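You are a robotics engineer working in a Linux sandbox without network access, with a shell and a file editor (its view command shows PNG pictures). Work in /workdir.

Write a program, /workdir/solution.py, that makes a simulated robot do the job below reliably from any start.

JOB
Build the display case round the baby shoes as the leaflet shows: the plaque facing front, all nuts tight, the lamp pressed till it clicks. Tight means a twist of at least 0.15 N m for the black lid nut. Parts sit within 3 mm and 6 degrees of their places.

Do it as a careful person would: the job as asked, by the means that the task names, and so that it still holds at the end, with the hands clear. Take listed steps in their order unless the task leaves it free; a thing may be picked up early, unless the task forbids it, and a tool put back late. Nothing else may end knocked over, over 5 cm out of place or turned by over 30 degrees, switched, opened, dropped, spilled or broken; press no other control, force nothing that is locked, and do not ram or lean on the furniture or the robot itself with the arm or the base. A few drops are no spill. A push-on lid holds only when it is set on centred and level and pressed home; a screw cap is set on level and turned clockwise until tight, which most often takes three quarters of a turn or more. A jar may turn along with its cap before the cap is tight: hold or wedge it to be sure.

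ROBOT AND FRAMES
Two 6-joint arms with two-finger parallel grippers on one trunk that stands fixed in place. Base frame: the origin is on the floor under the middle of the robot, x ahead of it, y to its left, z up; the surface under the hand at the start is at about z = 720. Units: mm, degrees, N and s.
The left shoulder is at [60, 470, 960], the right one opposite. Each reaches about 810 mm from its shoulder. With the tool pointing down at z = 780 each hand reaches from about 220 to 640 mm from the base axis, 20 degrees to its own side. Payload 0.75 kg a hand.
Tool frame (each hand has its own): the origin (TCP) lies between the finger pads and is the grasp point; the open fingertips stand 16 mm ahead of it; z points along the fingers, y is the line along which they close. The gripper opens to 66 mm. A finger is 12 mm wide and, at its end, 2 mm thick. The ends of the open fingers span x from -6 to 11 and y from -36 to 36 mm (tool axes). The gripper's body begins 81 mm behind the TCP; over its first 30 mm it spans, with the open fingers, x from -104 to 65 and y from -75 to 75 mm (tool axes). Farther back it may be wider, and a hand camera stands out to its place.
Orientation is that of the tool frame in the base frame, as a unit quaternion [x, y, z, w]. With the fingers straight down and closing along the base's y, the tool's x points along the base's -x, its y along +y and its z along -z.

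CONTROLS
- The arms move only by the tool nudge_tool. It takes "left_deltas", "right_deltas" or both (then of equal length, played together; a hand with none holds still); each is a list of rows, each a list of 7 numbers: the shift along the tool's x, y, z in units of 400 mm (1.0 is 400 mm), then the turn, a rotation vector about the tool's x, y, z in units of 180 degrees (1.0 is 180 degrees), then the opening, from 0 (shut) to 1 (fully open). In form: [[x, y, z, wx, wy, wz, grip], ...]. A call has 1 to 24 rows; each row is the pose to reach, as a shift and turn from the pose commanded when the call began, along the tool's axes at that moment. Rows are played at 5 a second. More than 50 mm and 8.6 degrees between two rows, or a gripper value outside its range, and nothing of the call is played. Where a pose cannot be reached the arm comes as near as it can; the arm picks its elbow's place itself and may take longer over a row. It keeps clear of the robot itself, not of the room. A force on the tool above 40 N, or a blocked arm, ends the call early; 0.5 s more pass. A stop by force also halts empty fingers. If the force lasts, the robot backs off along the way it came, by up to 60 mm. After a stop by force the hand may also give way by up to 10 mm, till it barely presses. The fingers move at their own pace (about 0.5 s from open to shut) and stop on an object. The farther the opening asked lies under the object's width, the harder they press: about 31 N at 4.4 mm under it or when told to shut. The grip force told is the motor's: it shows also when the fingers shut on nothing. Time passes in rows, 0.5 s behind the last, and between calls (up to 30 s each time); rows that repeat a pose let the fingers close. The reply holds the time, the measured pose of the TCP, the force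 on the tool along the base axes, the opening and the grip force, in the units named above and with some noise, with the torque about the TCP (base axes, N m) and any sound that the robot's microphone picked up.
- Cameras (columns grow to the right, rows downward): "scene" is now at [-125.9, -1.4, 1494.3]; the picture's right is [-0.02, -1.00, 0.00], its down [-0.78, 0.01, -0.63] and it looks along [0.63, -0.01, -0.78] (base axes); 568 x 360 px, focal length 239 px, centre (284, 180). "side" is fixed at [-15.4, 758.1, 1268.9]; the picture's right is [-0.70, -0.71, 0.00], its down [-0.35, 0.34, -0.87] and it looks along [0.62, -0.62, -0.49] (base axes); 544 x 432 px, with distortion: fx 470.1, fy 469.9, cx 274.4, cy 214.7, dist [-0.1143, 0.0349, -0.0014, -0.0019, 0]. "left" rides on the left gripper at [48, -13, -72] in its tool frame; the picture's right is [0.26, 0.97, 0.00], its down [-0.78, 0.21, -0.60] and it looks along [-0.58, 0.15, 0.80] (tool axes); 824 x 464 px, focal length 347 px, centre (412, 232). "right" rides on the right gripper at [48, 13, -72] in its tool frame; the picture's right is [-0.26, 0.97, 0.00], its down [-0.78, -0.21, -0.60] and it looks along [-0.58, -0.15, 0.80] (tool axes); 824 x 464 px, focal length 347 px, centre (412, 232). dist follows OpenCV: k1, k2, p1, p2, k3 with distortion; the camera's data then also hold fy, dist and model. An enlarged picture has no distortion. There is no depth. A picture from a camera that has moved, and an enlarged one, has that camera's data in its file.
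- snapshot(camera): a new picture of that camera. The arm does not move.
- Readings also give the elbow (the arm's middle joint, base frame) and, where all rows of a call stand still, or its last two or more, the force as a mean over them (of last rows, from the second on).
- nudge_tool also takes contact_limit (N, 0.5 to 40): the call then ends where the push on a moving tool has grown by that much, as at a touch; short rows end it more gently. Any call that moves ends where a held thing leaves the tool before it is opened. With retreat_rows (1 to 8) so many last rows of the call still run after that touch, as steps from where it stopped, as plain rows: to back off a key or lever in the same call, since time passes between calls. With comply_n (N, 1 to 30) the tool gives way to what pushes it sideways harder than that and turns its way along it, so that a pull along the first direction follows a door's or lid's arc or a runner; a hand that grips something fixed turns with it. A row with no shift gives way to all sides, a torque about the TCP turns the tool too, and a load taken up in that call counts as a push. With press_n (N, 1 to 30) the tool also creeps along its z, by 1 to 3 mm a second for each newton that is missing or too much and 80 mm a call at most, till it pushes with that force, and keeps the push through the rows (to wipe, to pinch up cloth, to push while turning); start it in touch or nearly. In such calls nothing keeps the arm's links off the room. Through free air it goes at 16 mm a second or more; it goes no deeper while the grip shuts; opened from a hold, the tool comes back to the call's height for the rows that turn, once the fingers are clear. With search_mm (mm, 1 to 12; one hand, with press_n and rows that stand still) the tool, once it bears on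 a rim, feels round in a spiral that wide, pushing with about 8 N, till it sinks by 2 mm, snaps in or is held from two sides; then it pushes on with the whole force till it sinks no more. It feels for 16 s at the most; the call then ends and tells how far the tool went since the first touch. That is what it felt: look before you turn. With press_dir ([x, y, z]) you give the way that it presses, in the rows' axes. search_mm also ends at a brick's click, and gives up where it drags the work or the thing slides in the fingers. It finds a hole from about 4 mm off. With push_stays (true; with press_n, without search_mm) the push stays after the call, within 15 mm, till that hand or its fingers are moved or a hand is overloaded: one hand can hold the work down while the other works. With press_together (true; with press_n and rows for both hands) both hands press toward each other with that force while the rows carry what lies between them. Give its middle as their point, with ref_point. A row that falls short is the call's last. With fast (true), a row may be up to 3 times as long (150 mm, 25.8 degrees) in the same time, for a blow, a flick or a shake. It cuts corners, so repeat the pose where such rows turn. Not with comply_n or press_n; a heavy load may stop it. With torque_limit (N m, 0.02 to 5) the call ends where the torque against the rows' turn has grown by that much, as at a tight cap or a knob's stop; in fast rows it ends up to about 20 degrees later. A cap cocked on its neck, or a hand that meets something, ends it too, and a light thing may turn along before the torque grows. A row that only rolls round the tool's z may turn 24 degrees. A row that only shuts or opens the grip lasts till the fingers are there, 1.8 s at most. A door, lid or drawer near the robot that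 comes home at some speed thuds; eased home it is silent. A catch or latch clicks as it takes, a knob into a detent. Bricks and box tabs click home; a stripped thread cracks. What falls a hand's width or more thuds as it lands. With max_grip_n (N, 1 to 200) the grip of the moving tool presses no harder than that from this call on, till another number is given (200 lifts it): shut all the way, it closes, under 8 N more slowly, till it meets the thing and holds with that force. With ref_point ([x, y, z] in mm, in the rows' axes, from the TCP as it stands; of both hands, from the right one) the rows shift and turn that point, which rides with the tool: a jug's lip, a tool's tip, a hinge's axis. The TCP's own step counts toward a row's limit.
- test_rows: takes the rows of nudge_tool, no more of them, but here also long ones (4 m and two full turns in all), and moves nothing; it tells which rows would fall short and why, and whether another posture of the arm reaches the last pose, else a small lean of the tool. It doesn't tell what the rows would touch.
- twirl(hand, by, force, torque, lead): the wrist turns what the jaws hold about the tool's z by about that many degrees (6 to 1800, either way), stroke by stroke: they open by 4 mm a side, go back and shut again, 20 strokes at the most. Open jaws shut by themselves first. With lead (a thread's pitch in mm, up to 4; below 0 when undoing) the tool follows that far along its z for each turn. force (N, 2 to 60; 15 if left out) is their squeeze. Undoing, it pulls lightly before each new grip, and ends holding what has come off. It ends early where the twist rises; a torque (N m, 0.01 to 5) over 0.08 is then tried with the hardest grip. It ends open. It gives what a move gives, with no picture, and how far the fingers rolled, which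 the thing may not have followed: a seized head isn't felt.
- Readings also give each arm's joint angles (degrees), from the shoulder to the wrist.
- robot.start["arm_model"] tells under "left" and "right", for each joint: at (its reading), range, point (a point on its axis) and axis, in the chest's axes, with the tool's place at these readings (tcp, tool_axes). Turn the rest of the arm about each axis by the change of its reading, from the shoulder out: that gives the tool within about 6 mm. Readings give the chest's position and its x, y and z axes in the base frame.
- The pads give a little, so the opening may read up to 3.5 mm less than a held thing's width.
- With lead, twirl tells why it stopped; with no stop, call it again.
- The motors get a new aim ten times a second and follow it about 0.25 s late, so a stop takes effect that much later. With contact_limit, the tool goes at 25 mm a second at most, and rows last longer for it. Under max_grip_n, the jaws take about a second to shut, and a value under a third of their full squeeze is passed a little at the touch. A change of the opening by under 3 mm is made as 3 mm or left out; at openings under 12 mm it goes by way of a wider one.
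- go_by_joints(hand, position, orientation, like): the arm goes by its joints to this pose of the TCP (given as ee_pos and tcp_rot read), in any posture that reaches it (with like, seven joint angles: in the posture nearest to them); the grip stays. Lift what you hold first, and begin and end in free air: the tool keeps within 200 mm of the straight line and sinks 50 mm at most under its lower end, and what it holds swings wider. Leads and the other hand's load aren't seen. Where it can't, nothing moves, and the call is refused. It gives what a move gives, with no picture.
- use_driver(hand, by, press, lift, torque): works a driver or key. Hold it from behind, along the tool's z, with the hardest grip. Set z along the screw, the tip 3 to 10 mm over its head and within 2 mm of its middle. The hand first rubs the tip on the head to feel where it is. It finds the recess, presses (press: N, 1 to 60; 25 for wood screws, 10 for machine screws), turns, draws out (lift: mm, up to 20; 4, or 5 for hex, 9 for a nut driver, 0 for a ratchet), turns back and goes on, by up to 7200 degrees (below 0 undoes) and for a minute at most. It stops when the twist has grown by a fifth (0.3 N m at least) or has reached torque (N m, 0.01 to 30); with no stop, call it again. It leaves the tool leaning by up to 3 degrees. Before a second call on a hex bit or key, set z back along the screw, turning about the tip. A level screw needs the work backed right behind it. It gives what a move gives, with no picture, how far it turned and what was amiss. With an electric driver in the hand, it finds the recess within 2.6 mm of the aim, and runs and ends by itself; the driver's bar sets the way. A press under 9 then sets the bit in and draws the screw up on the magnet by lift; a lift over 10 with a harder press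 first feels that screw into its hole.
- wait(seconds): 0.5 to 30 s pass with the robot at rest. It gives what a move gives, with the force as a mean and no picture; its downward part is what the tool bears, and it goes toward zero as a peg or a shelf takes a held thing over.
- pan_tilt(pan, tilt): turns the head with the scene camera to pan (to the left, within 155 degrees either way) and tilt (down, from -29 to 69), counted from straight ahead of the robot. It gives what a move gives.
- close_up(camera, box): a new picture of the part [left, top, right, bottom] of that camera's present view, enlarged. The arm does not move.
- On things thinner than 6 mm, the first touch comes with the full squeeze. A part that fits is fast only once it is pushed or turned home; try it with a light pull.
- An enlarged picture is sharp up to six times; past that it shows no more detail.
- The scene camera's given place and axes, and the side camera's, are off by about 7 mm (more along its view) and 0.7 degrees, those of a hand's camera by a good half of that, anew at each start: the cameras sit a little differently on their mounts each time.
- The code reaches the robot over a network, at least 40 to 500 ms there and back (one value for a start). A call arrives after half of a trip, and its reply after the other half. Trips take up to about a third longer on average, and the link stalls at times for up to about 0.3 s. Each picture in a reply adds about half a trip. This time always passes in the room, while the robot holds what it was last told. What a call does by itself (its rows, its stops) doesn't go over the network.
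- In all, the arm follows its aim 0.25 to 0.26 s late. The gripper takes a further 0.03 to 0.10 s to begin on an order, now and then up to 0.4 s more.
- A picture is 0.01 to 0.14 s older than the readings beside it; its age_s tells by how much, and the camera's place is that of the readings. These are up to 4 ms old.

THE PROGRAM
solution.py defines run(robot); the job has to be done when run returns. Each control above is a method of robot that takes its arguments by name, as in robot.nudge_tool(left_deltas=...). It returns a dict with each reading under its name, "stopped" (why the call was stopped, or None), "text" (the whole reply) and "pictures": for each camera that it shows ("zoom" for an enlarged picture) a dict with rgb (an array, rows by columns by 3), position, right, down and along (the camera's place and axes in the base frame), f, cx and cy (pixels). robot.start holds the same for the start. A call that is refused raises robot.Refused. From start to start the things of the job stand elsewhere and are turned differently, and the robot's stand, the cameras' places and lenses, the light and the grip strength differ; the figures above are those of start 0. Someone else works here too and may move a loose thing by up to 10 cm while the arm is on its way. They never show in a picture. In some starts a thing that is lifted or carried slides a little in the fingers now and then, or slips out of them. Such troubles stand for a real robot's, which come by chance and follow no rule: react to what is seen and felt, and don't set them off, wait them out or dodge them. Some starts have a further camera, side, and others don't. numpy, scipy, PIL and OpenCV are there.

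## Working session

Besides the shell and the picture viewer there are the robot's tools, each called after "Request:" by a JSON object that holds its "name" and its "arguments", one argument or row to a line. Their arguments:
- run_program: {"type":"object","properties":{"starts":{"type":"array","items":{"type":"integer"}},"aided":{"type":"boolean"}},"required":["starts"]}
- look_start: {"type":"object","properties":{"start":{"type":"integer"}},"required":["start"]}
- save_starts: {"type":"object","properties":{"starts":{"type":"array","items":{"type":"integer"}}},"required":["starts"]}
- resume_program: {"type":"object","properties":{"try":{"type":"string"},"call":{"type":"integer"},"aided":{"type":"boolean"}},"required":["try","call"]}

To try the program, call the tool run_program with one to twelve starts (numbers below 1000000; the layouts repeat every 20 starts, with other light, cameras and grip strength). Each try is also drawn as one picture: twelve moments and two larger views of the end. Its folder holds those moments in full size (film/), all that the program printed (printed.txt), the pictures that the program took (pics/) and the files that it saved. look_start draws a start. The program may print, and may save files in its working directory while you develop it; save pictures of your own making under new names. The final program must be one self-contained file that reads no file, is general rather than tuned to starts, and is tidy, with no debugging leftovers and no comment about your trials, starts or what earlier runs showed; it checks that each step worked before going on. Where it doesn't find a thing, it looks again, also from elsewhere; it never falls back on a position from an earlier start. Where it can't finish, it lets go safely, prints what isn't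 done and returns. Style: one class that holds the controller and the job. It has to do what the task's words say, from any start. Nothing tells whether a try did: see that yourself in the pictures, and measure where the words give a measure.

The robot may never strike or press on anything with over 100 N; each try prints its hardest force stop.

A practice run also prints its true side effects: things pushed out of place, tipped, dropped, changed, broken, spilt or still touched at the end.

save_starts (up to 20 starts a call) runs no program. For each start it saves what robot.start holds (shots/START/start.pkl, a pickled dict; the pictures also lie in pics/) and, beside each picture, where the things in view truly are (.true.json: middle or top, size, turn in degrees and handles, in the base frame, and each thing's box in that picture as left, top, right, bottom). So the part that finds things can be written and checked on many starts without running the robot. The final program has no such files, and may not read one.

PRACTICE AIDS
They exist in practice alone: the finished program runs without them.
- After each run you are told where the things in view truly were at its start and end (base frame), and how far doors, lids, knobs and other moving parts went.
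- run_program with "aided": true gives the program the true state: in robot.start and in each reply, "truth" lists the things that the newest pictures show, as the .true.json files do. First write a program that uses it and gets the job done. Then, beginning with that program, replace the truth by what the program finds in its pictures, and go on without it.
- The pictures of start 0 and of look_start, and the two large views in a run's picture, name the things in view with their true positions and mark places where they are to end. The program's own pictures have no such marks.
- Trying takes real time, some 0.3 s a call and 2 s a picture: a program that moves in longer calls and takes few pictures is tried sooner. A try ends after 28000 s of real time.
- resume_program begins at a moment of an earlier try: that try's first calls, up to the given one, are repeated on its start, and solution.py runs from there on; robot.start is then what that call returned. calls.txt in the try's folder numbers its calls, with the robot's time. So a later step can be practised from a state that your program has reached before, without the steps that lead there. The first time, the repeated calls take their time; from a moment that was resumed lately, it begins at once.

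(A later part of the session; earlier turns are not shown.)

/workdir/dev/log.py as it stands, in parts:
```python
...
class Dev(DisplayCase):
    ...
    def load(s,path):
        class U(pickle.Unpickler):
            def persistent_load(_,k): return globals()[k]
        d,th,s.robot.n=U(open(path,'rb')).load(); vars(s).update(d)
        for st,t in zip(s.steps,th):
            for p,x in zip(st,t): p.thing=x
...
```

View /workdir/start0/pics/000_side.png

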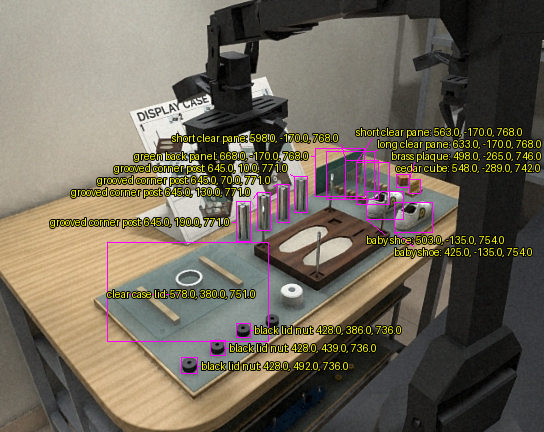

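```bash
cd /workdir && for s in 170 174; do echo == $s; awk '/PLAN green/,/PLAN lid/' runs/015_start$s/log.txt | grep -v "see.*\(base\|post\)" | cut -c1-190; done
```

```text
== 170
[310 t354] PLAN green panel [70.  0.  0.] right tilt -30.0 hold [-15.    0.   59.5] cost 4.03  
[313 t362]      see right green panel ok m0.68 n74 [-0.8  2.5 -0.3  1.2 -0.1  0.1] sd [0.6 0.1 1.2 0.1 0.4 0.1]
[315 t363]      see right green panel ok m0.78 n112 [-1.9  5.1 -1.9  3.7 -4.6 -0.2] sd [0.8 0.1 1.1 0.1 1.3 0.1]
[318 t367]   close miss [ 0.4  0.5  0.6 -0.2 -0.1  0. ] gap 3.2 force 32.4 True
[320 t369]      see right green panel ok m0.77 n62 [-3.1  0.1 -1.6 -0.5  3.  -0.2] sd [1.8 0.1 0.8 0.1 1.5 0.2]
[322 t372]      see scene green panel ok m0.89 n58 [ 4.4 -0.2  5.1  0.1  1.6  0.2] sd [0.3 0.8 0.9 0.2 0.5 0.5]
[323 t372]      see right green panel ok m0.65 n66 [-0.1  0.2 -2.2  0.3 -0.1 -0. ] sd [0.5 0.1 0.5 0.1 0.3 0.1]
[325 t374]      see scene green panel ok m0.90 n61 [-0.1 -0.3  0.9 -0.1 -0.  -0.1] sd [0.2 0.8 0.8 0.1 0.2 0.2]
[326 t374]      see right green panel ok m0.64 n66 [ 0.   0.2 -1.   0.1 -0.1  0. ] sd [0.4 0.1 0.4 0.1 0.2 0.1]
[330 t378]      see scene green panel ok m0.83 n61 [-0.2  0.4  0.6  0.   0.1 -0.1] sd [0.2 0.8 0.9 0.2 0.2 0.2]
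[331 t378]      see right green panel ok m0.64 n65 [ 0.   0.2 -0.8  0.1 -0.   0. ] sd [0.4 0.1 0.4 0.1 0.2 0.1]
[331 t378]   hop 0 aim [0. 0.] landed [ 1.2 -0.3  1.7] F [1.4, 0.8, 1.7]
[335 t381]      see scene green panel ok m0.98 n60 [ 0.1  0.   0.6 -0.   0.1 -0. ] sd [0.2 0.8 0.8 0.1 0.2 0.2]
[336 t381]      see right green panel ok m0.65 n65 [ 0.   0.2 -0.7  0.1 -0.   0. ] sd [0.4 0.1 0.4 0.1 0.2 0.1]
[336 t381]   hop 0 aim [0. 0.] landed [ 0.5 -0.5  1.3] F [-8.2, -8.6, -0.5]
[337 t383]   lower 59.2 [-0.5  0.6 60.1  0.1  0.2  0.2] F [-0.9, -1.0, 0.9]
[338 t384]   lower 46.86 [-0.4  0.9 47.5  0.2  0.   0.3] F [1.8, 2.7, 1.6]
[339 t386]   lower 34.52 [ 0.3  1.1 35.6  0.3  0.   0.3] F [0.4, 1.9, 1.1]
[340 t387]   lower 22.18 [ 0.5  0.4 22.8  0.  -0.   0.1] F [-0.2, -0.1, 0.5]
[341 t388]   lower 9.84 [ 0.3  0.7 12.4  0.3 -0.1 -0. ] F [-0.6, -0.3, 2.5]
[342 t390]   lower -2.5 [ 1.   1.1 -0.   0.3 -0.3  0. ] F [-2.6, -2.0, 1.2]
[343 t390]      see scene green panel ok m0.85 n41 [0.3 0.2 0.5 0.  0.1 0. ] sd [0.7 1.1 1.3 0.2 0.4 0.3]
[344 t390]      see right green panel ok m0.51 n66 [ 0.3 -0.6 -0.5 -0.6 -0.3  0.1] sd [0.5 0.1 0.4 0.1 0.3 0.1]
[344 t390] seated [ 1.   1.9  0.1  0.6 -0.8  0.1]
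[349 t395]      see scene green panel ok m0.98 n38 [-0.   0.   0.   0.1  0.   0. ] sd [1.  1.2 1.6 0.4 0.9 0.8]
[350 t395]      see right green panel ok m0.65 n84 [ 0.  -0.7  0.1 -0.8  0.3 -0.4] sd [1.  0.1 0.6 0.1 0.3 0.1]
[350 t395] released [ 0.9  1.7 -0.3  0.2 -1.1 -0.1]
[350 t395] PLAN short pane [  0. 105.   0.] right tilt -30.0 hold [-45.    0.   59.5] cost 4.93 pass 
[352 t400]      see right short pane ok m0.78 n55 [ 0.4 -0.9 -0.5  0.2 -0.1  0.2] sd [0.4 0.1 1.1 0.1 0.3 0.1]
[354 t402]      see right short pane ok m0.84 n69 [-0.   0.  -0.5  0.   0.   0.1] sd [0.3 0.1 0.9 0.1 0.2 0.1]
[357 t405]   close miss [-0.7 -0.1 -0.2 -0.2 -0.1  0.1] gap 2.9 force 33.0 True
[359 t407]      see right short pane ok m0.82 n74 [-2.2  3.1 -2.1  2.   1.4  0.4] sd [1.8 0.1 1.2 0.1 1.6 0.1]
[361 t409]      see right short pane ok m0.69 n72 [ 1.3 -0.   1.1 -0.1 -1.3 -0.1] sd [1.6 0.1 1.  0.1 1.3 0.1]
[363 t414]      see left short pane ok m0.71 n79 [ 1.3  0.2  0.5  0.8 -0.9 -0.2] sd [0.5 0.1 1.  0.1 0.6 0.1]
[365 t415]      see left short pane ok m0.75 n100 [ 3.8 -3.3 -1.9 -2.4  0.  -0.2] sd [0.5 0.1 1.6 0.1 0.5 0.1]
[368 t419]   close miss [ 0.1 -0.8  0.5  0.2  0.3 -0. ] gap 2.9 force 33.3 True
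[372 t425]      see left short pane ok m0.80 n56 [ 0.8  0.7 -0.1  0.  -0.8  0.2] sd [1.9 0.1 0.9 0.1 1.5 0.2]
[374 t429]      see scene short pane ok m0.68 n56 [-0.5 -0.   1.5 -0.1  1.1 -0.1] sd [1.7 0.5 1.9 0.1 0.4 0.1]
[375 t429]      see left short pane ok m0.85 n57 [ 0.1  0.1 -0.6 -0.1 -0.   0.2] sd [0.8 0.1 0.7 0.1 0.4 0.1]
[377 t431]      see scene short pane ok m0.60 n59 [-0.1  0.3 -0.  -0.   0.3 -0.3] sd [1.5 0.5 1.9 0.1 0.3 0.1]
[378 t431]      see left short pane ok m0.81 n56 [ 0.2  0.  -0.6 -0.1 -0.   0.1] sd [0.7 0.1 0.7 0.1 0.4 0.1]
[382 t434]      see scene short pane ok m0.69 n57 [-0.6 -0.  -0.2  0.1  0.   0. ] sd [1.5 0.5 2.  0.1 0.4 0.1]
[383 t434]      see left short pane ok m0.78 n54 [ 0.2 -0.  -0.7 -0.2 -0.  -0. ] sd [0.7 0.1 0.7 0.1 0.4 0.1]
[383 t434]   hop 0 aim [-0. -0.] landed [ 0.3 -0.1 -0.8] F [1.5, -0.7, 2.3]
[387 t438]      see scene short pane ok m0.73 n55 [-0.2 -0.4  1.  -0.1  0.1 -0.1] sd [1.6 0.5 1.9 0.1 0.4 0.1]
[388 t438]      see left short pane ok m0.79 n54 [ 0.2 -0.1 -0.6 -0.2 -0.1  0.2] sd [0.7 0.1 0.6 0.1 0.4 0.1]
[388 t438]   hop 0 aim [-0. -0.] landed [1.6 0.8 1.9] F [-6.9, 4.3, -0.8]
[389 t439]   lower 59.59 [ 3.7 -0.2 65.4 -0.6 -0.7  0.2] F [4.2, -0.9, 5.9]
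[390 t439]      see scene short pane ok m0.75 n54 [-3.   0.9  2.2  0.7  3.6 -0.5] sd [2.  0.6 2.3 0.1 0.5 0.1]
[391 t439]      see left short pane ok m0.81 n54 [ 0.4 -0.4 -1.4 -0.4 -0.   0.2] sd [1.2 0.1 1.  0.1 0.6 0.1]
[391 t439] seated [ 1.1  0.7 66.7 -0.2  2.9 -0.2]
[396 t445]      see scene short pane ok m0.68 n73 [-0.  -1.3 -0.4  0.5  3.  -1.2] sd [1.7 0.4 1.8 0.1 0.3 0.1]
[397 t445]      see left short pane ok m0.70 n93 [ 1.   0.1 -1.1 -0.4  0.1  0.6] sd [0.6 0.1 0.9 0.1 0.4 0.1]
[397 t445] released [ 1.9 -0.2 65.2  0.   5.9 -0.9]
[397 t445] PLAN short pane [   0. -105.    0.] right tilt 0.0 hold [ 0.  0. 57.] cost 0.18  
[400 t452]      see right short pane ok m0.62 n87 [-0.3 -0.1  0.7  0.7  0.   0. ] sd [0.5 0.1 0.8 0.1 0.3 0.1]
[402 t454]      see right short pane ok m0.63 n117 [-0.6 -0.   1.   0.1  0.  -0.1] sd [0.5 0.1 0.5 0.1 0.3 0.1]
[405 t457]   close miss [-1.1 -0.2  0.4 -0.1  0.1 -0.3] gap 2.9 force 32.8 True
[407 t459]      see right short pane ok m0.81 n66 [ 2.3 -0.  -1.  -0.1 -2.2 -0.1] sd [1.7 0.1 0.7 0.1 1.3 0.2]
[409 t463]      see scene short pane ok m0.70 n43 [-0.4 -0.1  0.1 -0.   1.2 -0.2] sd [1.7 0.2 2.  0.1 0.7 0.2]
[410 t463]      see right short pane ok m0.83 n66 [-0.1  0.1 -0.2  0.1  0.1  0.2] sd [1.1 0.1 0.6 0.1 0.7 0.1]
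[412 t465]      see scene short pane ok m0.76 n43 [ 0.1 -0.3  0.  -0.1  0.   0.1] sd [1.6 0.2 2.  0.1 0.5 0.1]
[413 t465]      see right short pane ok m0.82 n65 [-0.2  0.1  0.   0.1  0.2  0.1] sd [0.9 0.1 0.5 0.1 0.6 0.1]
[417 t468]      see scene short pane ok m0.73 n38 [ 0.  -0.2 -0.1 -0.1 -0.  -0. ] sd [1.7 0.2 2.1 0.1 0.7 0.2]
[418 t468]      see right short pane ok m0.81 n65 [-0.1  0.1 -0.1  0.1  0.1  0. ] sd [1.  0.1 0.5 0.1 0.6 0.1]
[418 t468]   hop 0 aim [-0.  0.] landed [0.9 0.5 4.3] F [0.6, 0.7, 1.9]
[422 t472]      see scene short pane ok m0.71 n38 [ 0.4  0.1 -0.2 -0.1  0.1 -0.2] sd [1.7 0.2 2.1 0.1 0.7 0.2]
[423 t472]      see right short pane ok m0.83 n65 [-0.   0.1 -0.1  0.1  0.1  0.1] sd [1.  0.1 0.5 0.1 0.7 0.1]
[423 t472]   hop 1 aim [-0.2 -0.1] landed [-0.   0.3  3.2] F [0.5, 0.3, 1.7]
[427 t475]      see scene short pane ok m0.64 n38 [ 0.2 -0.1 -0.1  0.  -0.1 -0. ] sd [1.7 0.2 2.1 0.1 0.7 0.2]
[428 t475]      see right short pane ok m0.80 n65 [ 0.1  0.  -0.5  0.1 -0.   0. ] sd [1.  0.1 0.5 0.1 0.7 0.1]
[428 t475]   hop 2 aim [-0.  -0.5] landed [ 0.1 -1.8  1.7] F [-1.1, -1.6, 1.4]
[432 t478]      see scene short pane ok m0.77 n40 [ 0.1  0.  -0.2 -0.2  0.1  0. ] sd [1.9 0.2 2.  0.1 0.7 0.2]
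[433 t478]      see right short pane ok m0.83 n65 [-0.1  0.1 -0.   0.1  0.1 -0. ] sd [1.  0.1 0.5 0.1 0.7 0.1]
[433 t478]   hop 0 aim [0. 0.] landed [ 0.2 -0.9 -0.3] F [-6.2, -6.7, -1.3]
[434 t480]   lower 58.05 [-0.  -0.5 59.5 -0.1  0.1 -0.1] F [0.8, 1.3, 2.3]
[435 t481]   lower 45.94 [ 0.  -0.5 46.4 -0.2  0.2 -0.1] F [1.6, 1.8, 1.4]
[436 t483]   lower 33.83 [ 0.4 -0.1 34.3 -0.2  0.2 -0.1] F [1.3, 2.4, 1.2]
[437 t484]   lower 21.72 [ 0.4 -0.3 21.8 -0.2  0.2 -0.1] F [0.6, 0.4, 1.8]
[438 t485]   lower 9.61 [ 0.6 -0.4 10.  -0.2  0.1 -0.1] F [1.6, 1.9, 2.2]
[439 t487]   lower -2.5 [ 0.8 -0.3 -0.4 -0.1  0.1  0. ] F [1.5, 0.7, 4.1]
[440 t487]      see scene short pane ok m0.84 n19 [ 0.1 -0.  -0.   0.  -0.1 -0.1] sd [2.4 0.2 2.2 0.2 1.6 0.3]
[441 t487]      see right short pane ok m0.87 n49 [ 1.4  0.  -0.4  0.1 -1.3  0.2] sd [1.4 0.1 0.5 0.1 1.2 0.2]
[441 t487] seated [ 2.1 -0.3 -1.  -0.1 -1.2  0.1]
[446 t492]      see scene short pane ok m0.78 n34 [-0.  -1.3  0.1 -0.8 -0.  -0. ] sd [1.8 0.2 2.3 0.2 1.  0.2]
[447 t492]      see right short pane ok m0.73 n91 [ 0.5  0.3 -1.6  0.3 -0.1 -0. ] sd [0.8 0.1 0.8 0.1 1.  0.1]
[447 t492] released [ 1.6 -2.1 -1.2 -1.  -1.2  0. ]
[447 t492] PLAN long pane [-70.   0.   0.] right tilt -10.0 hold [ 0.  0. 58.] cost 0.49  
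[449 t496]      see right long pane ok m0.85 n119 [-0.  -0.6 -0.   0.4 -0.1  0.2] sd [0.5 0.1 0.7 0.1 0.3 0.1]
[451 t497]      see right long pane ok m0.78 n163 [ 0.3  0.1 -0.3  0.2 -0.1  0. ] sd [0.5 0.1 0.6 0.  0.3 0. ]
[455 t502]   close miss [-0.6  1.   1.2 -0.4 -0.2  0.1] gap 3.0 force 33.4 True
[457 t504]      see right long pane ok m0.81 n85 [ 0.8 -2.5  0.3 -2.  -0.8 -0.1] sd [1.8 0.1 0.7 0.  1.4 0.1]
[460 t511]      see scene long pane ok m0.62 n131 [-1.5 -0.  -0.1 -0.5  1.1  0.2] sd [0.1 0.3 0.4 0.1 0.2 0.1]
[461 t511]      see right long pane ok m0.66 n79 [-0.1  0.6 -0.2  0.2  0.1  0.1] sd [0.7 0.1 0.5 0.  0.3 0.1]
[463 t513]      see scene long pane ok m0.62 n130 [ 0.3 -0.3  0.4 -0.1 -0.1 -0.1] sd [0.1 0.4 0.5 0.1 0.1 0.1]
[464 t513]      see right long pane ok m0.65 n82 [ 0.   0.2 -0.6  0.1 -0.  -0.1] sd [0.7 0.1 0.4 0.  0.3 0.1]
[468 t517]      see scene long pane ok m0.62 n126 [-0.5 -1.3  1.8 -0.2  0.2  0.1] sd [0.1 0.3 0.5 0.1 0.2 0.1]
[469 t517]      see right long pane ok m0.62 n81 [ 0.   0.1 -0.7  0.   0.   0.3] sd [0.7 0.1 0.4 0.  0.3 0.1]
[469 t517]   hop 0 aim [0. 0.] landed [-0.5  1.7  1.3] F [-2.0, -1.0, 0.5]
[473 t520]      see scene long pane ok m0.63 n124 [ 0.4 -1.8  2.4 -0.  -0.1 -0.3] sd [0.1 0.4 0.5 0.1 0.2 0.1]
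[474 t520]      see right long pane ok m0.63 n81 [-0.1  0.2 -0.5  0.1  0.1  0.4] sd [0.7 0.1 0.4 0.  0.3 0.1]
[474 t520]   hop 0 aim [0. 0.] landed [-1.7  0.2 -1.1] F [-6.5, -10.0, -2.0]
[475 t522]   lower 57.53 [-0.7  0.4 58.3  0.1 -0.3  0.4] F [1.1, 2.0, 1.9]
[476 t523]   lower 45.52 [-0.8  1.1 47.3  0.1 -0.2  0.3] F [0.2, 1.6, 2.9]
[477 t524]   lower 33.52 [-0.7  1.  35.7  0.  -0.3  0.2] F [0.4, 1.0, 4.0]
[478 t526]   lower 21.51 [-0.4  1.1 23.5  0.1 -0.2  0.2] F [-0.6, 0.4, 1.9]
[479 t527]   lower 9.51 [-0.2  1.2 11.9  0.1 -0.3  0.2] F [0.4, 1.7, 3.4]
[480 t528]   lower -2.5 [ 0.3  1.4  2.6  0.2 -0.4  0.1] F [0.4, -0.5, 8.5]
[481 t528]      see scene long pane ok m0.77 n88 [ 0.4  0.8 -2.6  1.1 -0.3 -0. ] sd [0.7 0.8 1.4 0.1 0.5 0.3]
[482 t528]      see right long pane ok m0.67 n76 [ 0.6  0.2 -0.6 -0.3 -0.5 -0.3] sd [0.8 0.1 0.5 0.1 0.4 0.1]
[482 t528] seated [ 0.3  0.4  1.2 -0.5 -1.3 -0.2]
[487 t534]      see scene long pane ok m0.73 n90 [-0.3 -0.1  0.2 -0.4  1.2  0.4] sd [0.8 0.9 1.6 0.1 0.7 0.4]
[488 t534]      see right long pane ok m0.83 n95 [ 0.3  1.2 -3.1 -0.5 -0.5 -0.3] sd [0.8 0.1 0.7 0.1 0.4 0. ]
[488 t534] released [ 1.4  0.6 -0.8  0.2 -0.5 -0. ]
[488 t534] PLAN lid [ 0.   0.  76.5] left tilt 0.0 hold [ 0.   0.  12.5] cost 0.05  
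== 174
[280 t332] PLAN green panel [70.  0.  0.] right tilt 0.0 hold [ 0.  0. 57.] cost 0.25  
[282 t337]      see right green panel ok m0.59 n94 [ 0.7 -0.7 -0.5  0.2 -0.1  0.2] sd [0.7 0.3 0.8 0.2 0.3 0.1]
[284 t339]      see right green panel ok m0.70 n133 [10.1 -6.2 -6.1 -4.1 -0.7 -0.1] sd [2.  0.1 0.9 0.1 1.2 0.1]
[287 t343]   close miss [-0.4  0.7  0.2 -0.1  0.   0.1] gap 3.4 force 33.4 True
[289 t345]      see right green panel ok m0.80 n70 [ 0.4 -0.1 -0.5  1.3 -0.3  0. ] sd [1.5 0.1 0.6 0.1 1.2 0.3]
[291 t349]      see scene green panel ok m0.88 n61 [-10.8  -0.9   5.6  -1.7   1.   -0.4] sd [0.3 0.8 0.9 0.2 0.4 0.4]
[292 t349]      see right green panel NO m0.48 n38 [-1.9  0.8 -5.2  1.1  1.9 -0.1] sd [3.8 0.1 1.  0.1 2.3 0.4]
[294 t351]      see scene green panel ok m0.88 n63 [ 0.3  0.6  0.9 -0.1 -0.2 -0. ] sd [0.2 0.8 0.8 0.2 0.3 0.3]
[295 t351]      see right green panel ok m0.63 n97 [ 3.7  0.2 -4.3  0.5 -3.4  1. ] sd [3.6 0.2 0.8 0.1 2.  0.4]
[299 t356]      see scene green panel ok m0.84 n63 [-2.9 -0.   3.9 -0.4  2.8 -0.5] sd [0.3 0.7 0.8 0.2 0.3 0.3]
[300 t356]      see right green panel NO m0.49 n38 [-0.6  0.9 -1.5  0.9  0.6 -0.2] sd [3.8 0.1 0.9 0.2 2.2 0.4]
[300 t356]   hop 0 aim [0. 0.] landed [ 1.5 -4.2  8.2] F [0.4, 0.9, 0.4]
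[304 t360]      see scene green panel ok m0.87 n69 [-0.5  1.6  2.7 -0.1  0.3 -0.3] sd [0.2 0.7 0.7 0.1 0.2 0.2]
[305 t360]      see right green panel ok m0.58 n100 [ 0.7  1.7 -2.   1.5 -0.6  0.2] sd [3.7 0.2 0.8 0.2 2.2 0.5]
[305 t360]   hop 1 aim [0. 0.] landed [-0.7 -0.6 -0. ] F [2.1, 2.4, 1.4]
[309 t364]      see scene green panel ok m0.82 n65 [-0.3 -0.2  3.7 -1.3  0.5 -0.1] sd [0.3 0.7 0.8 0.1 0.3 0.2]
[310 t364]      see right green panel ok m0.48 n38 [-0.   0.  -0.2  0.1  0.1 -0.1] sd [0.6 0.1 0.5 0.1 0.3 0.2]
[310 t364]   hop 0 aim [-0.  0.] landed [-0.3 -0.3  3.1] F [-7.4, -7.3, -1.6]
[314 t368]      see scene green panel ok m0.84 n64 [-0.3 -0.1  1.9 -0.6  0.6 -0.2] sd [0.2 0.7 0.8 0.1 0.2 0.2]
[315 t368]      see right green panel ok m0.48 n38 [ 0.   0.2 -0.1  0.2 -0.   0.1] sd [0.5 0.1 0.4 0.1 0.3 0.1]
[315 t368]   hop 1 aim [ 0.6 -0. ] landed [ 0.2 -0.5  1.1] F [-6.8, -7.5, -1.2]
[316 t370]   lower 60.09 [ 0.4  1.7 65.1  0.1 -0.3 -0. ] F [2.6, 2.5, 5.2]
[317 t370]      see scene green panel ok m0.87 n64 [-4.   0.7  2.1 -0.6  5.  -0.3] sd [0.3 0.7 0.8 0.2 0.4 0.4]
[318 t370]      see right green panel NO m0.44 n40 [ 0.1  0.5  0.2  0.6 -0.1  0.1] sd [3.6 0.1 0.9 0.2 2.  0.4]
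[318 t370] seated [ 0.6 -2.4 66.3 -4.8 -0.9 -0.3]
[323 t376]      see scene green panel NO m0.33 n80 [-1.5  1.   0.  -0.8 -0.1 -0.3] sd [0.3 1.  1.1 0.7 0.5 0.5]
[324 t376]      see right green panel NO m0.33 n151 [ 0.4  0.8  1.3 -0.1  0.3 -0.7] sd [1.  0.1 0.8 0.1 0.8 0.1]
[324 t376] released [ 0.7 -2.4 66.1 -4.8 -0.9 -0.3]
[324 t376] PLAN short pane [  0. 105.   0.] right tilt -10.0 hold [15.  0. 58.] cost 0.85  
[326 t379]      see right short pane ok m0.62 n81 [-0.   1.3  0.3  0.7  0.1 -0.7] sd [0.5 0.1 0.8 0.1 0.3 0.1]
[328 t381]      see right short pane ok m0.71 n115 [-0.3 -0.4  0.8  0.2  0.1  0.4] sd [0.4 0.1 0.6 0.1 0.3 0.1]
[332 t386]   close miss [ 0.9 -1.  -2.3  0.4  0.2 -0. ] gap 2.9 force 33.0 True
[334 t388]      see right short pane ok m0.90 n62 [ 0.5  0.2  0.3  0.2 -0.6 -0.2] sd [1.8 0.1 0.6 0.1 1.4 0.2]
[337 t394]      see scene short pane ok m0.82 n16 [ 0.7 -0.1 -0.  -0.2 -0.4  0.2] sd [2.  0.3 2.  0.3 1.4 0.3]
[338 t394]      see right short pane ok m0.67 n62 [ 1.1 -0.3 -1.2 -0.1 -1.5  0. ] sd [1.4 0.1 0.6 0.1 1.2 0.2]
[340 t397]      see scene short pane NO m0.60 n12 [-1.5 -0.9  0.2 -0.6  1.2  0. ] sd [7.  0.5 3.9 0.5 6.1 0.5]
[341 t397]      see right short pane ok m0.70 n63 [ 0.5 -0.1 -0.4 -0.1 -0.6  0.1] sd [1.3 0.1 0.5 0.1 1.1 0.2]
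[346 t401]      see right short pane ok m0.76 n61 [ 0.7 -0.2 -0.8 -0.1 -0.8  0.1] sd [1.3 0.1 0.5 0.1 1.1 0.2]
[346 t401]   hop 0 aim [ 0. -0.] landed [-0.2  0.6 -1.4] F [1.2, 3.6, 0.2]
[350 t405]      see scene short pane NO m0.64 n5 [ 0.  -0.6 -0.  -0.6 -0.   0. ] sd [7.1 0.7 3.9 0.7 6.1 0.7]
[351 t405]      see right short pane ok m0.74 n60 [ 0.4 -0.1 -0.6 -0.  -0.4 -0.1] sd [1.4 0.1 0.5 0.1 1.1 0.2]
[351 t405]   hop 0 aim [-0. -0.] landed [ 0.8  0.3 -1. ] F [-5.6, -8.4, -1.8]
[352 t407]   lower 57.75 [-1.1  1.3 57.2  0.1  0.   0.1] F [1.2, 2.0, 1.7]
[353 t408]   lower 45.7 [-1.2  0.6 47.  -0.3  0.3  0.1] F [-1.0, 0.9, 0.7]
[354 t410]   lower 33.65 [-1.4  1.  35.  -0.3  0.4  0.1] F [-0.4, 1.0, 1.6]
[355 t411]   lower 21.6 [-1.2  1.1 27.3 -0.   0.3  0.1] F [-1.1, -1.8, 5.5]
[357 t411]      see right short pane ok m0.79 n60 [-0.2  0.2 -0.5  0.3  0.2 -0.1] sd [1.6 0.1 0.5 0.1 1.3 0.2]
[357 t411] seated [-1.1  0.9 27.1 -0.3  0.1  0. ]
[363 t417]      see right short pane ok m0.66 n92 [ 0.1  0.8  0.1  1.4  0.1 -0.1] sd [0.7 0.1 1.  0.1 0.8 0.1]
[363 t417] released [-1.2 -0.3 26.9 -1.8 -0.1 -0.2]
[363 t417] PLAN short pane [   0. -105.    0.] right tilt 0.0 hold [ 0.  0. 57.] cost 0.19  
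[365 t423]      see right short pane ok m0.67 n90 [-0.1  0.8  0.7  0.7  0.  -0.3] sd [0.6 0.1 0.8 0.1 0.3 0.1]
[367 t425]      see right short pane ok m0.65 n122 [-1.7 -1.9  2.3 -1.5 -3.8  0.5] sd [0.9 0.1 0.8 0.1 0.9 0.1]
[371 t430]   close miss [-0.1  0.1  0.4 -0.  -0.  -0.2] gap 2.9 force 33.4 True
[373 t432]      see right short pane ok m0.83 n54 [-0.2  0.2 -0.3  0.1  0.2  0. ] sd [1.6 0.1 0.7 0.1 1.3 0.2]
[375 t436]      see scene short pane ok m0.76 n50 [-0.4  0.1 -0.  -0.1  2.9 -0.2] sd [1.6 0.6 1.8 0.1 0.3 0.1]
[376 t436]      see right short pane ok m0.81 n53 [ 0.2 -0.2 -0.3 -0.1 -0.1  0.1] sd [0.8 0.1 0.5 0.1 0.4 0.1]
[378 t438]      see scene short pane ok m0.72 n48 [ 1.1 -0.4  0.1 -0.4 -0.1 -0.2] sd [1.6 0.6 1.8 0.1 0.3 0.1]
[379 t438]      see right short pane ok m0.77 n53 [ 0.  -0.5 -0.2 -0.5 -0.  -0. ] sd [0.7 0.1 0.5 0.1 0.3 0.1]
[383 t442]      see scene short pane ok m0.76 n50 [ 0.2 -1.3  0.3 -1.3 -0.3 -1.6] sd [2.  0.7 2.  0.2 0.3 0.1]
[384 t442]      see right short pane ok m0.76 n52 [ 0.1 -0.2 -0.4 -0.2  0.  -0.2] sd [1.1 0.1 0.7 0.1 0.4 0.1]
[384 t442]   hop 0 aim [0. 0.] landed [ 4.8 -5.4  6. ] F [-1.6, -3.0, 8.4]
[388 t446]      see scene short pane ok m0.75 n50 [ 2.3 -0.6 -0.8 -0.5 -1.  -1.1] sd [1.8 0.6 1.8 0.1 0.3 0.1]
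[389 t446]      see right short pane ok m0.87 n53 [ 5.4 -1.  -6.2 -0.1 -5.  -0.9] sd [4.  0.1 1.6 0.1 2.6 0.2]
[389 t446]   hop 1 aim [0. 0.] landed [10.2 -5.8  4.9] F [-5.2, -6.0, 10.0]
[393 t450]      see scene short pane ok m0.76 n49 [ 1.7 -1.1  1.6  0.1  2.8  0.1] sd [1.8 0.6 1.8 0.1 0.4 0.1]
[394 t450]      see right short pane ok m0.83 n48 [ 0.6  0.  -1.   0.1 -0.  -0.2] sd [1.1 0.1 0.7 0.1 0.5 0.1]
[394 t450]   hop 2 aim [0. 0.] landed [ 5.7 -7.2 -0.2] F [-0.8, -6.0, 7.4]
[398 t454]      see scene short pane ok m0.76 n48 [ 0.6 -1.5  0.1 -0.9 -0.8 -0.3] sd [1.7 0.6 2.  0.1 0.4 0.1]
[399 t454]      see right short pane ok m0.80 n51 [-2.5  0.1  2.1  0.   2.8 -1.9] sd [4.2 0.1 1.7 0.1 2.9 0.2]
[399 t454]   hop 0 aim [ 0. -0.] landed [-0.5 -2.7  5.1] F [5.7, -3.7, -0.4]
[403 t458]      see scene short pane ok m0.72 n50 [ 4.1 -1.3  1.9 -1.5 -5.5 -1.3] sd [2.1 0.7 2.5 0.2 0.4 0.1]
[404 t458]      see right short pane ok m0.71 n56 [-0.4 -0.3 -0.4 -0.3  0.2 -0.9] sd [1.  0.1 0.7 0.1 0.5 0.1]
[404 t458]   hop 1 aim [ 0. -0.] landed [ 3.3 -0.  -1.4] F [6.3, -3.5, -1.1]
[405 t461]   lower 62.1 [ 1.4 -0.1 71.9  0.4 -0.2 -0.3] F [-9.0, -11.5, 14.5]
[406 t461]      see scene short pane ok m0.80 n48 [-1.7 -2.2  0.2 -1.9  0.5 -2.8] sd [2.  0.7 2.3 0.1 0.5 0.1]
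[407 t461]      see right short pane ok m0.79 n60 [ 1.3 -0.4 -2.2 -0.4  0.1 -0.3] sd [1.  0.1 0.7 0.1 0.5 0.1]
[407 t461] seated [-0.3 -2.4 71.4 -1.7  0.5 -3.2]
[412 t467]      see scene short pane ok m0.35 n69 [-0.   0.7 -0.1  0.3  0.4 -3.5] sd [1.7 0.5 1.9 0.2 0.4 0.1]
[413 t467]      see right short pane ok m0.39 n113 [ 0.2 -0.   0.   0.4 -0.1 -0.2] sd [0.8 0.1 0.8 0.1 0.5 0.1]
[413 t467] released [-0.1 -2.1 70.7 -1.1  1.  -7. ]
[413 t467] PLAN long pane [-70.   0.   0.] right tilt 0.0 hold [ 0.  0. 57.] cost 0.19  
[415 t471]      see right long pane ok m0.67 n128 [-0.6 -0.8  0.5 -0.   0.1 -0.2] sd [0.6 0.1 0.7 0.1 0.3 0.1]
[417 t473]      see right long pane ok m0.60 n193 [-0.4  0.2  1.6 -0.1 -0.1  0.1] sd [0.6 0.1 0.5 0.  0.3 0. ]
[420 t477]   close miss [-0.8  0.3  0.5 -0.1 -0.2 -0.3] gap 3.0 force 33.0 True
[422 t479]      see right long pane ok m0.76 n81 [ 2.4 -0.2 -0.6 -0.1 -2.4 -0.2] sd [1.5 0.1 0.6 0.1 1.2 0.2]
[424 t484]      see scene long pane ok m0.73 n121 [-3.5  0.6  0.9 -0.3  2.5 -0.1] sd [0.2 0.4 0.5 0.1 0.2 0.1]
[425 t484]      see right long pane ok m0.63 n93 [-0.1 -0.1  0.1 -0.   0.1  0.1] sd [0.7 0.1 0.4 0.1 0.3 0.1]
[427 t486]      see scene long pane ok m0.75 n118 [-0.3  0.4  1.  -0.1 -0.   0. ] sd [0.1 0.4 0.6 0.1 0.2 0.1]
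[428 t486]      see right long pane ok m0.68 n92 [-0.  -0.   0.7 -0.1 -0.   0.2] sd [0.7 0.1 0.3 0.  0.3 0.1]
[432 t490]      see scene long pane ok m0.67 n116 [-0.4  0.2 -0.1  0.   0.2 -0.2] sd [0.2 0.4 0.6 0.1 0.2 0.1]
[433 t490]      see right long pane ok m0.65 n95 [-0.   0.2  0.5  0.  -0.   0.1] sd [0.7 0.1 0.3 0.  0.3 0.1]
[433 t490]   hop 0 aim [ 0. -0.] landed [-0.2 -1.6 -1.9] F [1.1, 2.1, 1.7]
[437 t494]      see scene long pane ok m0.71 n111 [-1.4  0.6  0.8 -0.1  1.3  0.1] sd [0.2 0.4 0.6 0.1 0.2 0.1]
[438 t494]      see right long pane ok m0.69 n103 [-0.1  0.1  0.3  0.1  0.   0. ] sd [0.7 0.1 0.3 0.  0.3 0.1]
[438 t494]   hop 0 aim [ 0. -0.] landed [ 1.  -0.3  5.9] F [3.4, 5.9, 1.9]
[442 t498]      see scene long pane ok m0.62 n111 [-0.  -0.2  0.6 -0.2 -0.1  0.2] sd [0.2 0.4 0.6 0.1 0.2 0.1]
[443 t498]      see right long pane ok m0.66 n103 [-0.1  0.2  0.6  0.1  0.1  0.1] sd [0.7 0.1 0.3 0.  0.3 0.1]
[443 t498]   hop 1 aim [-0.2  0. ] landed [-0.9 -0.7  0.1] F [3.2, 6.7, -2.2]
[444 t501]   lower 58.32 [-1.1 -1.  58.1  0.1  0.2  0.1] F [0.6, 1.0, 2.3]
[445 t502]   lower 46.15 [-0.5 -0.8 46.4  0.1  0.2  0.1] F [1.4, 0.6, 1.4]
[446 t504]   lower 33.99 [-0.8 -0.8 34.5  0.1  0.   0. ] F [0.3, 0.8, 2.0]
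[447 t505]   lower 21.83 [-1.2 -1.1 21.5 -0.1  0.2 -0. ] F [-1.2, -1.2, 1.0]
[448 t507]   lower 9.66 [-0.8 -0.8  9.8  0.1  0.  -0. ] F [0.2, 0.3, 2.3]
[449 t508]   lower -2.5 [-0.6 -0.9  0.4 -0.1  0.  -0. ] F [-2.8, -4.2, 7.0]
[450 t508]      see scene long pane ok m0.65 n79 [ 0.1  0.1 -0.  -0.1 -0.3 -0. ] sd [0.7 0.8 1.3 0.1 0.4 0.3]
[451 t508]      see right long pane ok m0.75 n100 [ 0.2  0.3  0.2  0.2 -0.2  0.3] sd [0.8 0.1 0.3 0.  0.4 0.1]
[451 t508] seated [-0.7 -0.5  0.2  0.6  0.   0.2]
[456 t514]      see scene long pane ok m0.65 n88 [ 0.1 -0.2 -0.2 -0.4  0.1 -0. ] sd [0.8 1.  1.5 0.1 0.6 0.4]
[457 t514]      see right long pane ok m0.67 n149 [-0.2 -0.8 -1.4 -0.1  0.4 -0.4] sd [0.7 0.1 0.6 0.1 0.3 0.1]
[457 t514] released [ 0.2 -0.5 -0.8  0.2 -0.3 -0.1]
[457 t514] PLAN lid [ 0.   0.  76.5] left tilt -30.0 hold [ 0.  0. 15.] cost 1.58  
```

```bash
cd /workdir && python3 dev/sheet.py /tmp/a.jpg runs/015_start174 282 284 289 291 295 300 -c 2 -s 1; python3 - <<'E'
import json
d=json.load(open('/workdir/shots/0/pics/000_scene.true.json'))
for t in d if isinstance(d,list) else d['things']: print(t)
E
```

```text
{'name': 'baby shoe', 'centre': [503.0, -135.0, 754.0], 'size': [131.0, 47.0, 47.0], 'yaw': -90.0, 'tilt': 0, 'foot_top_z': [730.0, 778.0], 'box': [298, 167, 331, 180]}
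{'name': 'baby shoe', 'centre': [425.0, -135.0, 754.0], 'size': [131.0, 47.0, 47.0], 'yaw': -90.0, 'tilt': 0, 'foot_top_z': [730.0, 778.0], 'box': [299, 182, 333, 196]}
{'name': 'cedar cube', 'centre': [548.0, -289.0, 742.0], 'size': [24.0, 24.0, 24.0], 'yaw': 58.0, 'tilt': 0, 'foot_top_z': [730.0, 754.0], 'box': [346, 161, 354, 170]}
{'name': 'brass plaque', 'centre': [498.0, -265.0, 746.0], 'size': [40.0, 4.0, 32.0], 'yaw': -90.0, 'tilt': 0, 'foot_top_z': [730.0, 762.0], 'box': [341, 171, 352, 176]}
{'name': 'grooved corner post', 'centre': [645.0, 190.0, 771.0], 'size': [20.0, 20.0, 81.0], 'yaw': -90.0, 'tilt': 0, 'foot_top_z': [730.0, 811.0], 'box': [232, 137, 240, 154]}
{'name': 'grooved corner post', 'centre': [645.0, 130.0, 771.0], 'size': [20.0, 20.0, 81.0], 'yaw': -90.0, 'tilt': 0, 'foot_top_z': [730.0, 811.0], 'box': [247, 137, 254, 154]}
{'name': 'grooved corner post', 'centre': [645.0, 70.0, 771.0], 'size': [20.0, 20.0, 81.0], 'yaw': -90.0, 'tilt': 0, 'foot_top_z': [730.0, 811.0], 'box': [261, 136, 267, 153]}
{'name': 'grooved corner post', 'centre': [645.0, 10.0, 771.0], 'size': [20.0, 20.0, 81.0], 'yaw': -90.0, 'tilt': 0, 'foot_top_z': [730.0, 811.0], 'box': [276, 136, 281, 153]}
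{'name': 'green back panel', 'centre': [668.0, -170.0, 768.0], 'size': [197.0, 4.0, 75.0], 'yaw': -90.0, 'tilt': 0, 'foot_top_z': [730.0, 805.0]}
{'name': 'long clear pane', 'centre': [633.0, -170.0, 768.0], 'size': [197.0, 4.0, 75.0], 'yaw': -90.0, 'tilt': 0, 'foot_top_z': [730.0, 805.0]}
{'name': 'short clear pane', 'centre': [598.0, -170.0, 768.0], 'size': [127.0, 4.0, 75.0], 'yaw': -90.0, 'tilt': 0, 'foot_top_z': [730.0, 805.0], 'box': [305, 149, 332, 160]}
{'name': 'short clear pane', 'centre': [563.0, -170.0, 768.0], 'size': [127.0, 4.0, 75.0], 'yaw': -90.0, 'tilt': 0, 'foot_top_z': [730.0, 805.0], 'box': [306, 152, 331, 166]}
{'name': 'clear case lid', 'centre': [578.0, 380.0, 751.0], 'size': [240.0, 170.0, 17.0], 'yaw': -90.0, 'tilt': 0, 'foot_top_z': [742.0, 759.0], 'box': [155, 147, 222, 178]}
{'name': 'black lid nut', 'centre': [428.0, 492.0, 736.0], 'size': [22.0, 21.0, 11.0], 'yaw': -90.0, 'tilt': 0, 'foot_top_z': [730.0, 741.0], 'box': [149, 189, 156, 195]}
{'name': 'black lid nut', 'centre': [428.0, 439.0, 736.0], 'size': [22.0, 21.0, 11.0], 'yaw': -90.0, 'tilt': 0, 'foot_top_z': [730.0, 741.0], 'box': [163, 189, 170, 195]}
{'name': 'black lid nut', 'centre': [428.0, 386.0, 736.0], 'size': [22.0, 21.0, 11.0], 'yaw': -90.0, 'tilt': 0, 'foot_top_z': [730.0, 741.0], 'box': [177, 188, 184, 195]}
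```

View /tmp/a.jpg

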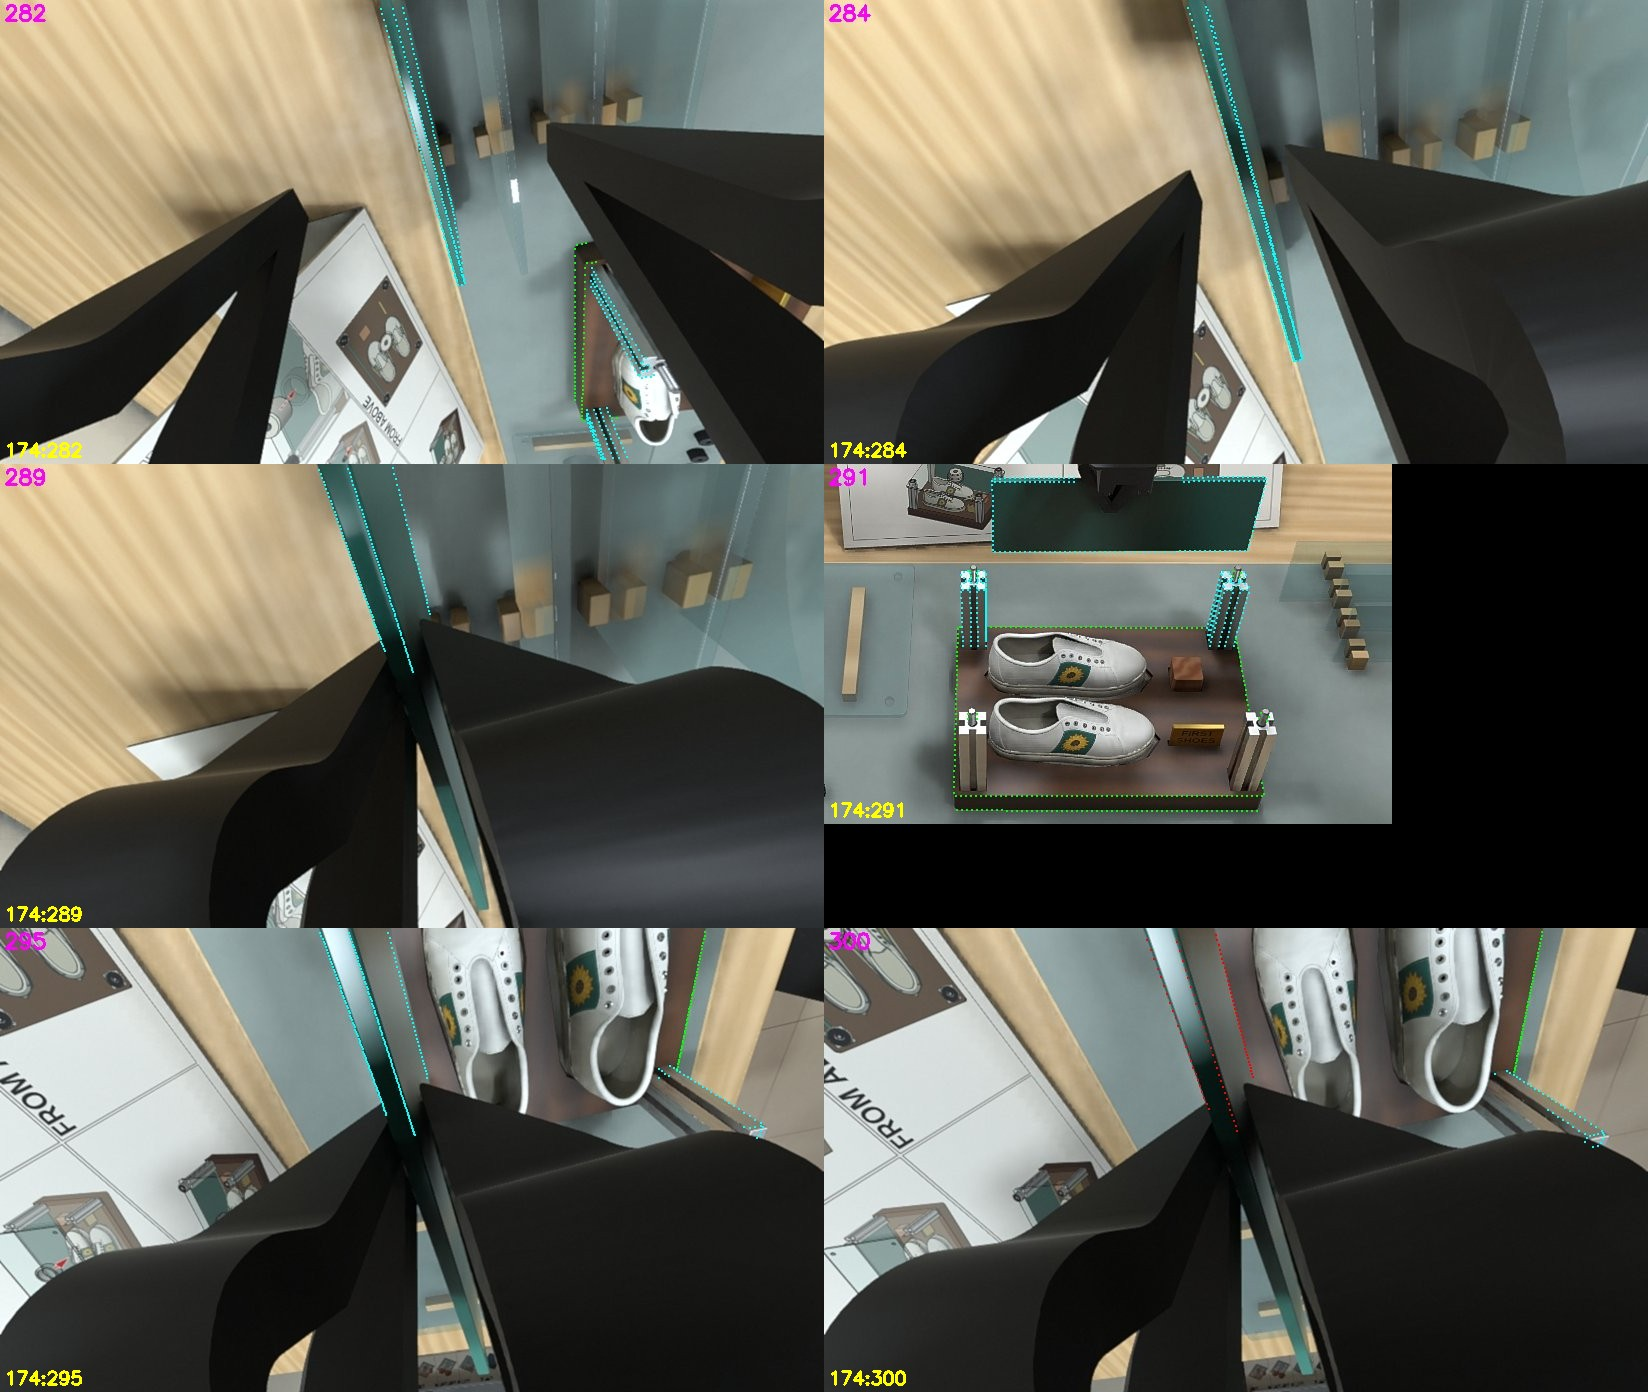

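```bash
cd /workdir && python3 dev/sheet.py /tmp/a.jpg runs/015_start170 387 388 390 391 396 397 -c 2 -s 1
```

```text
(no output)
```

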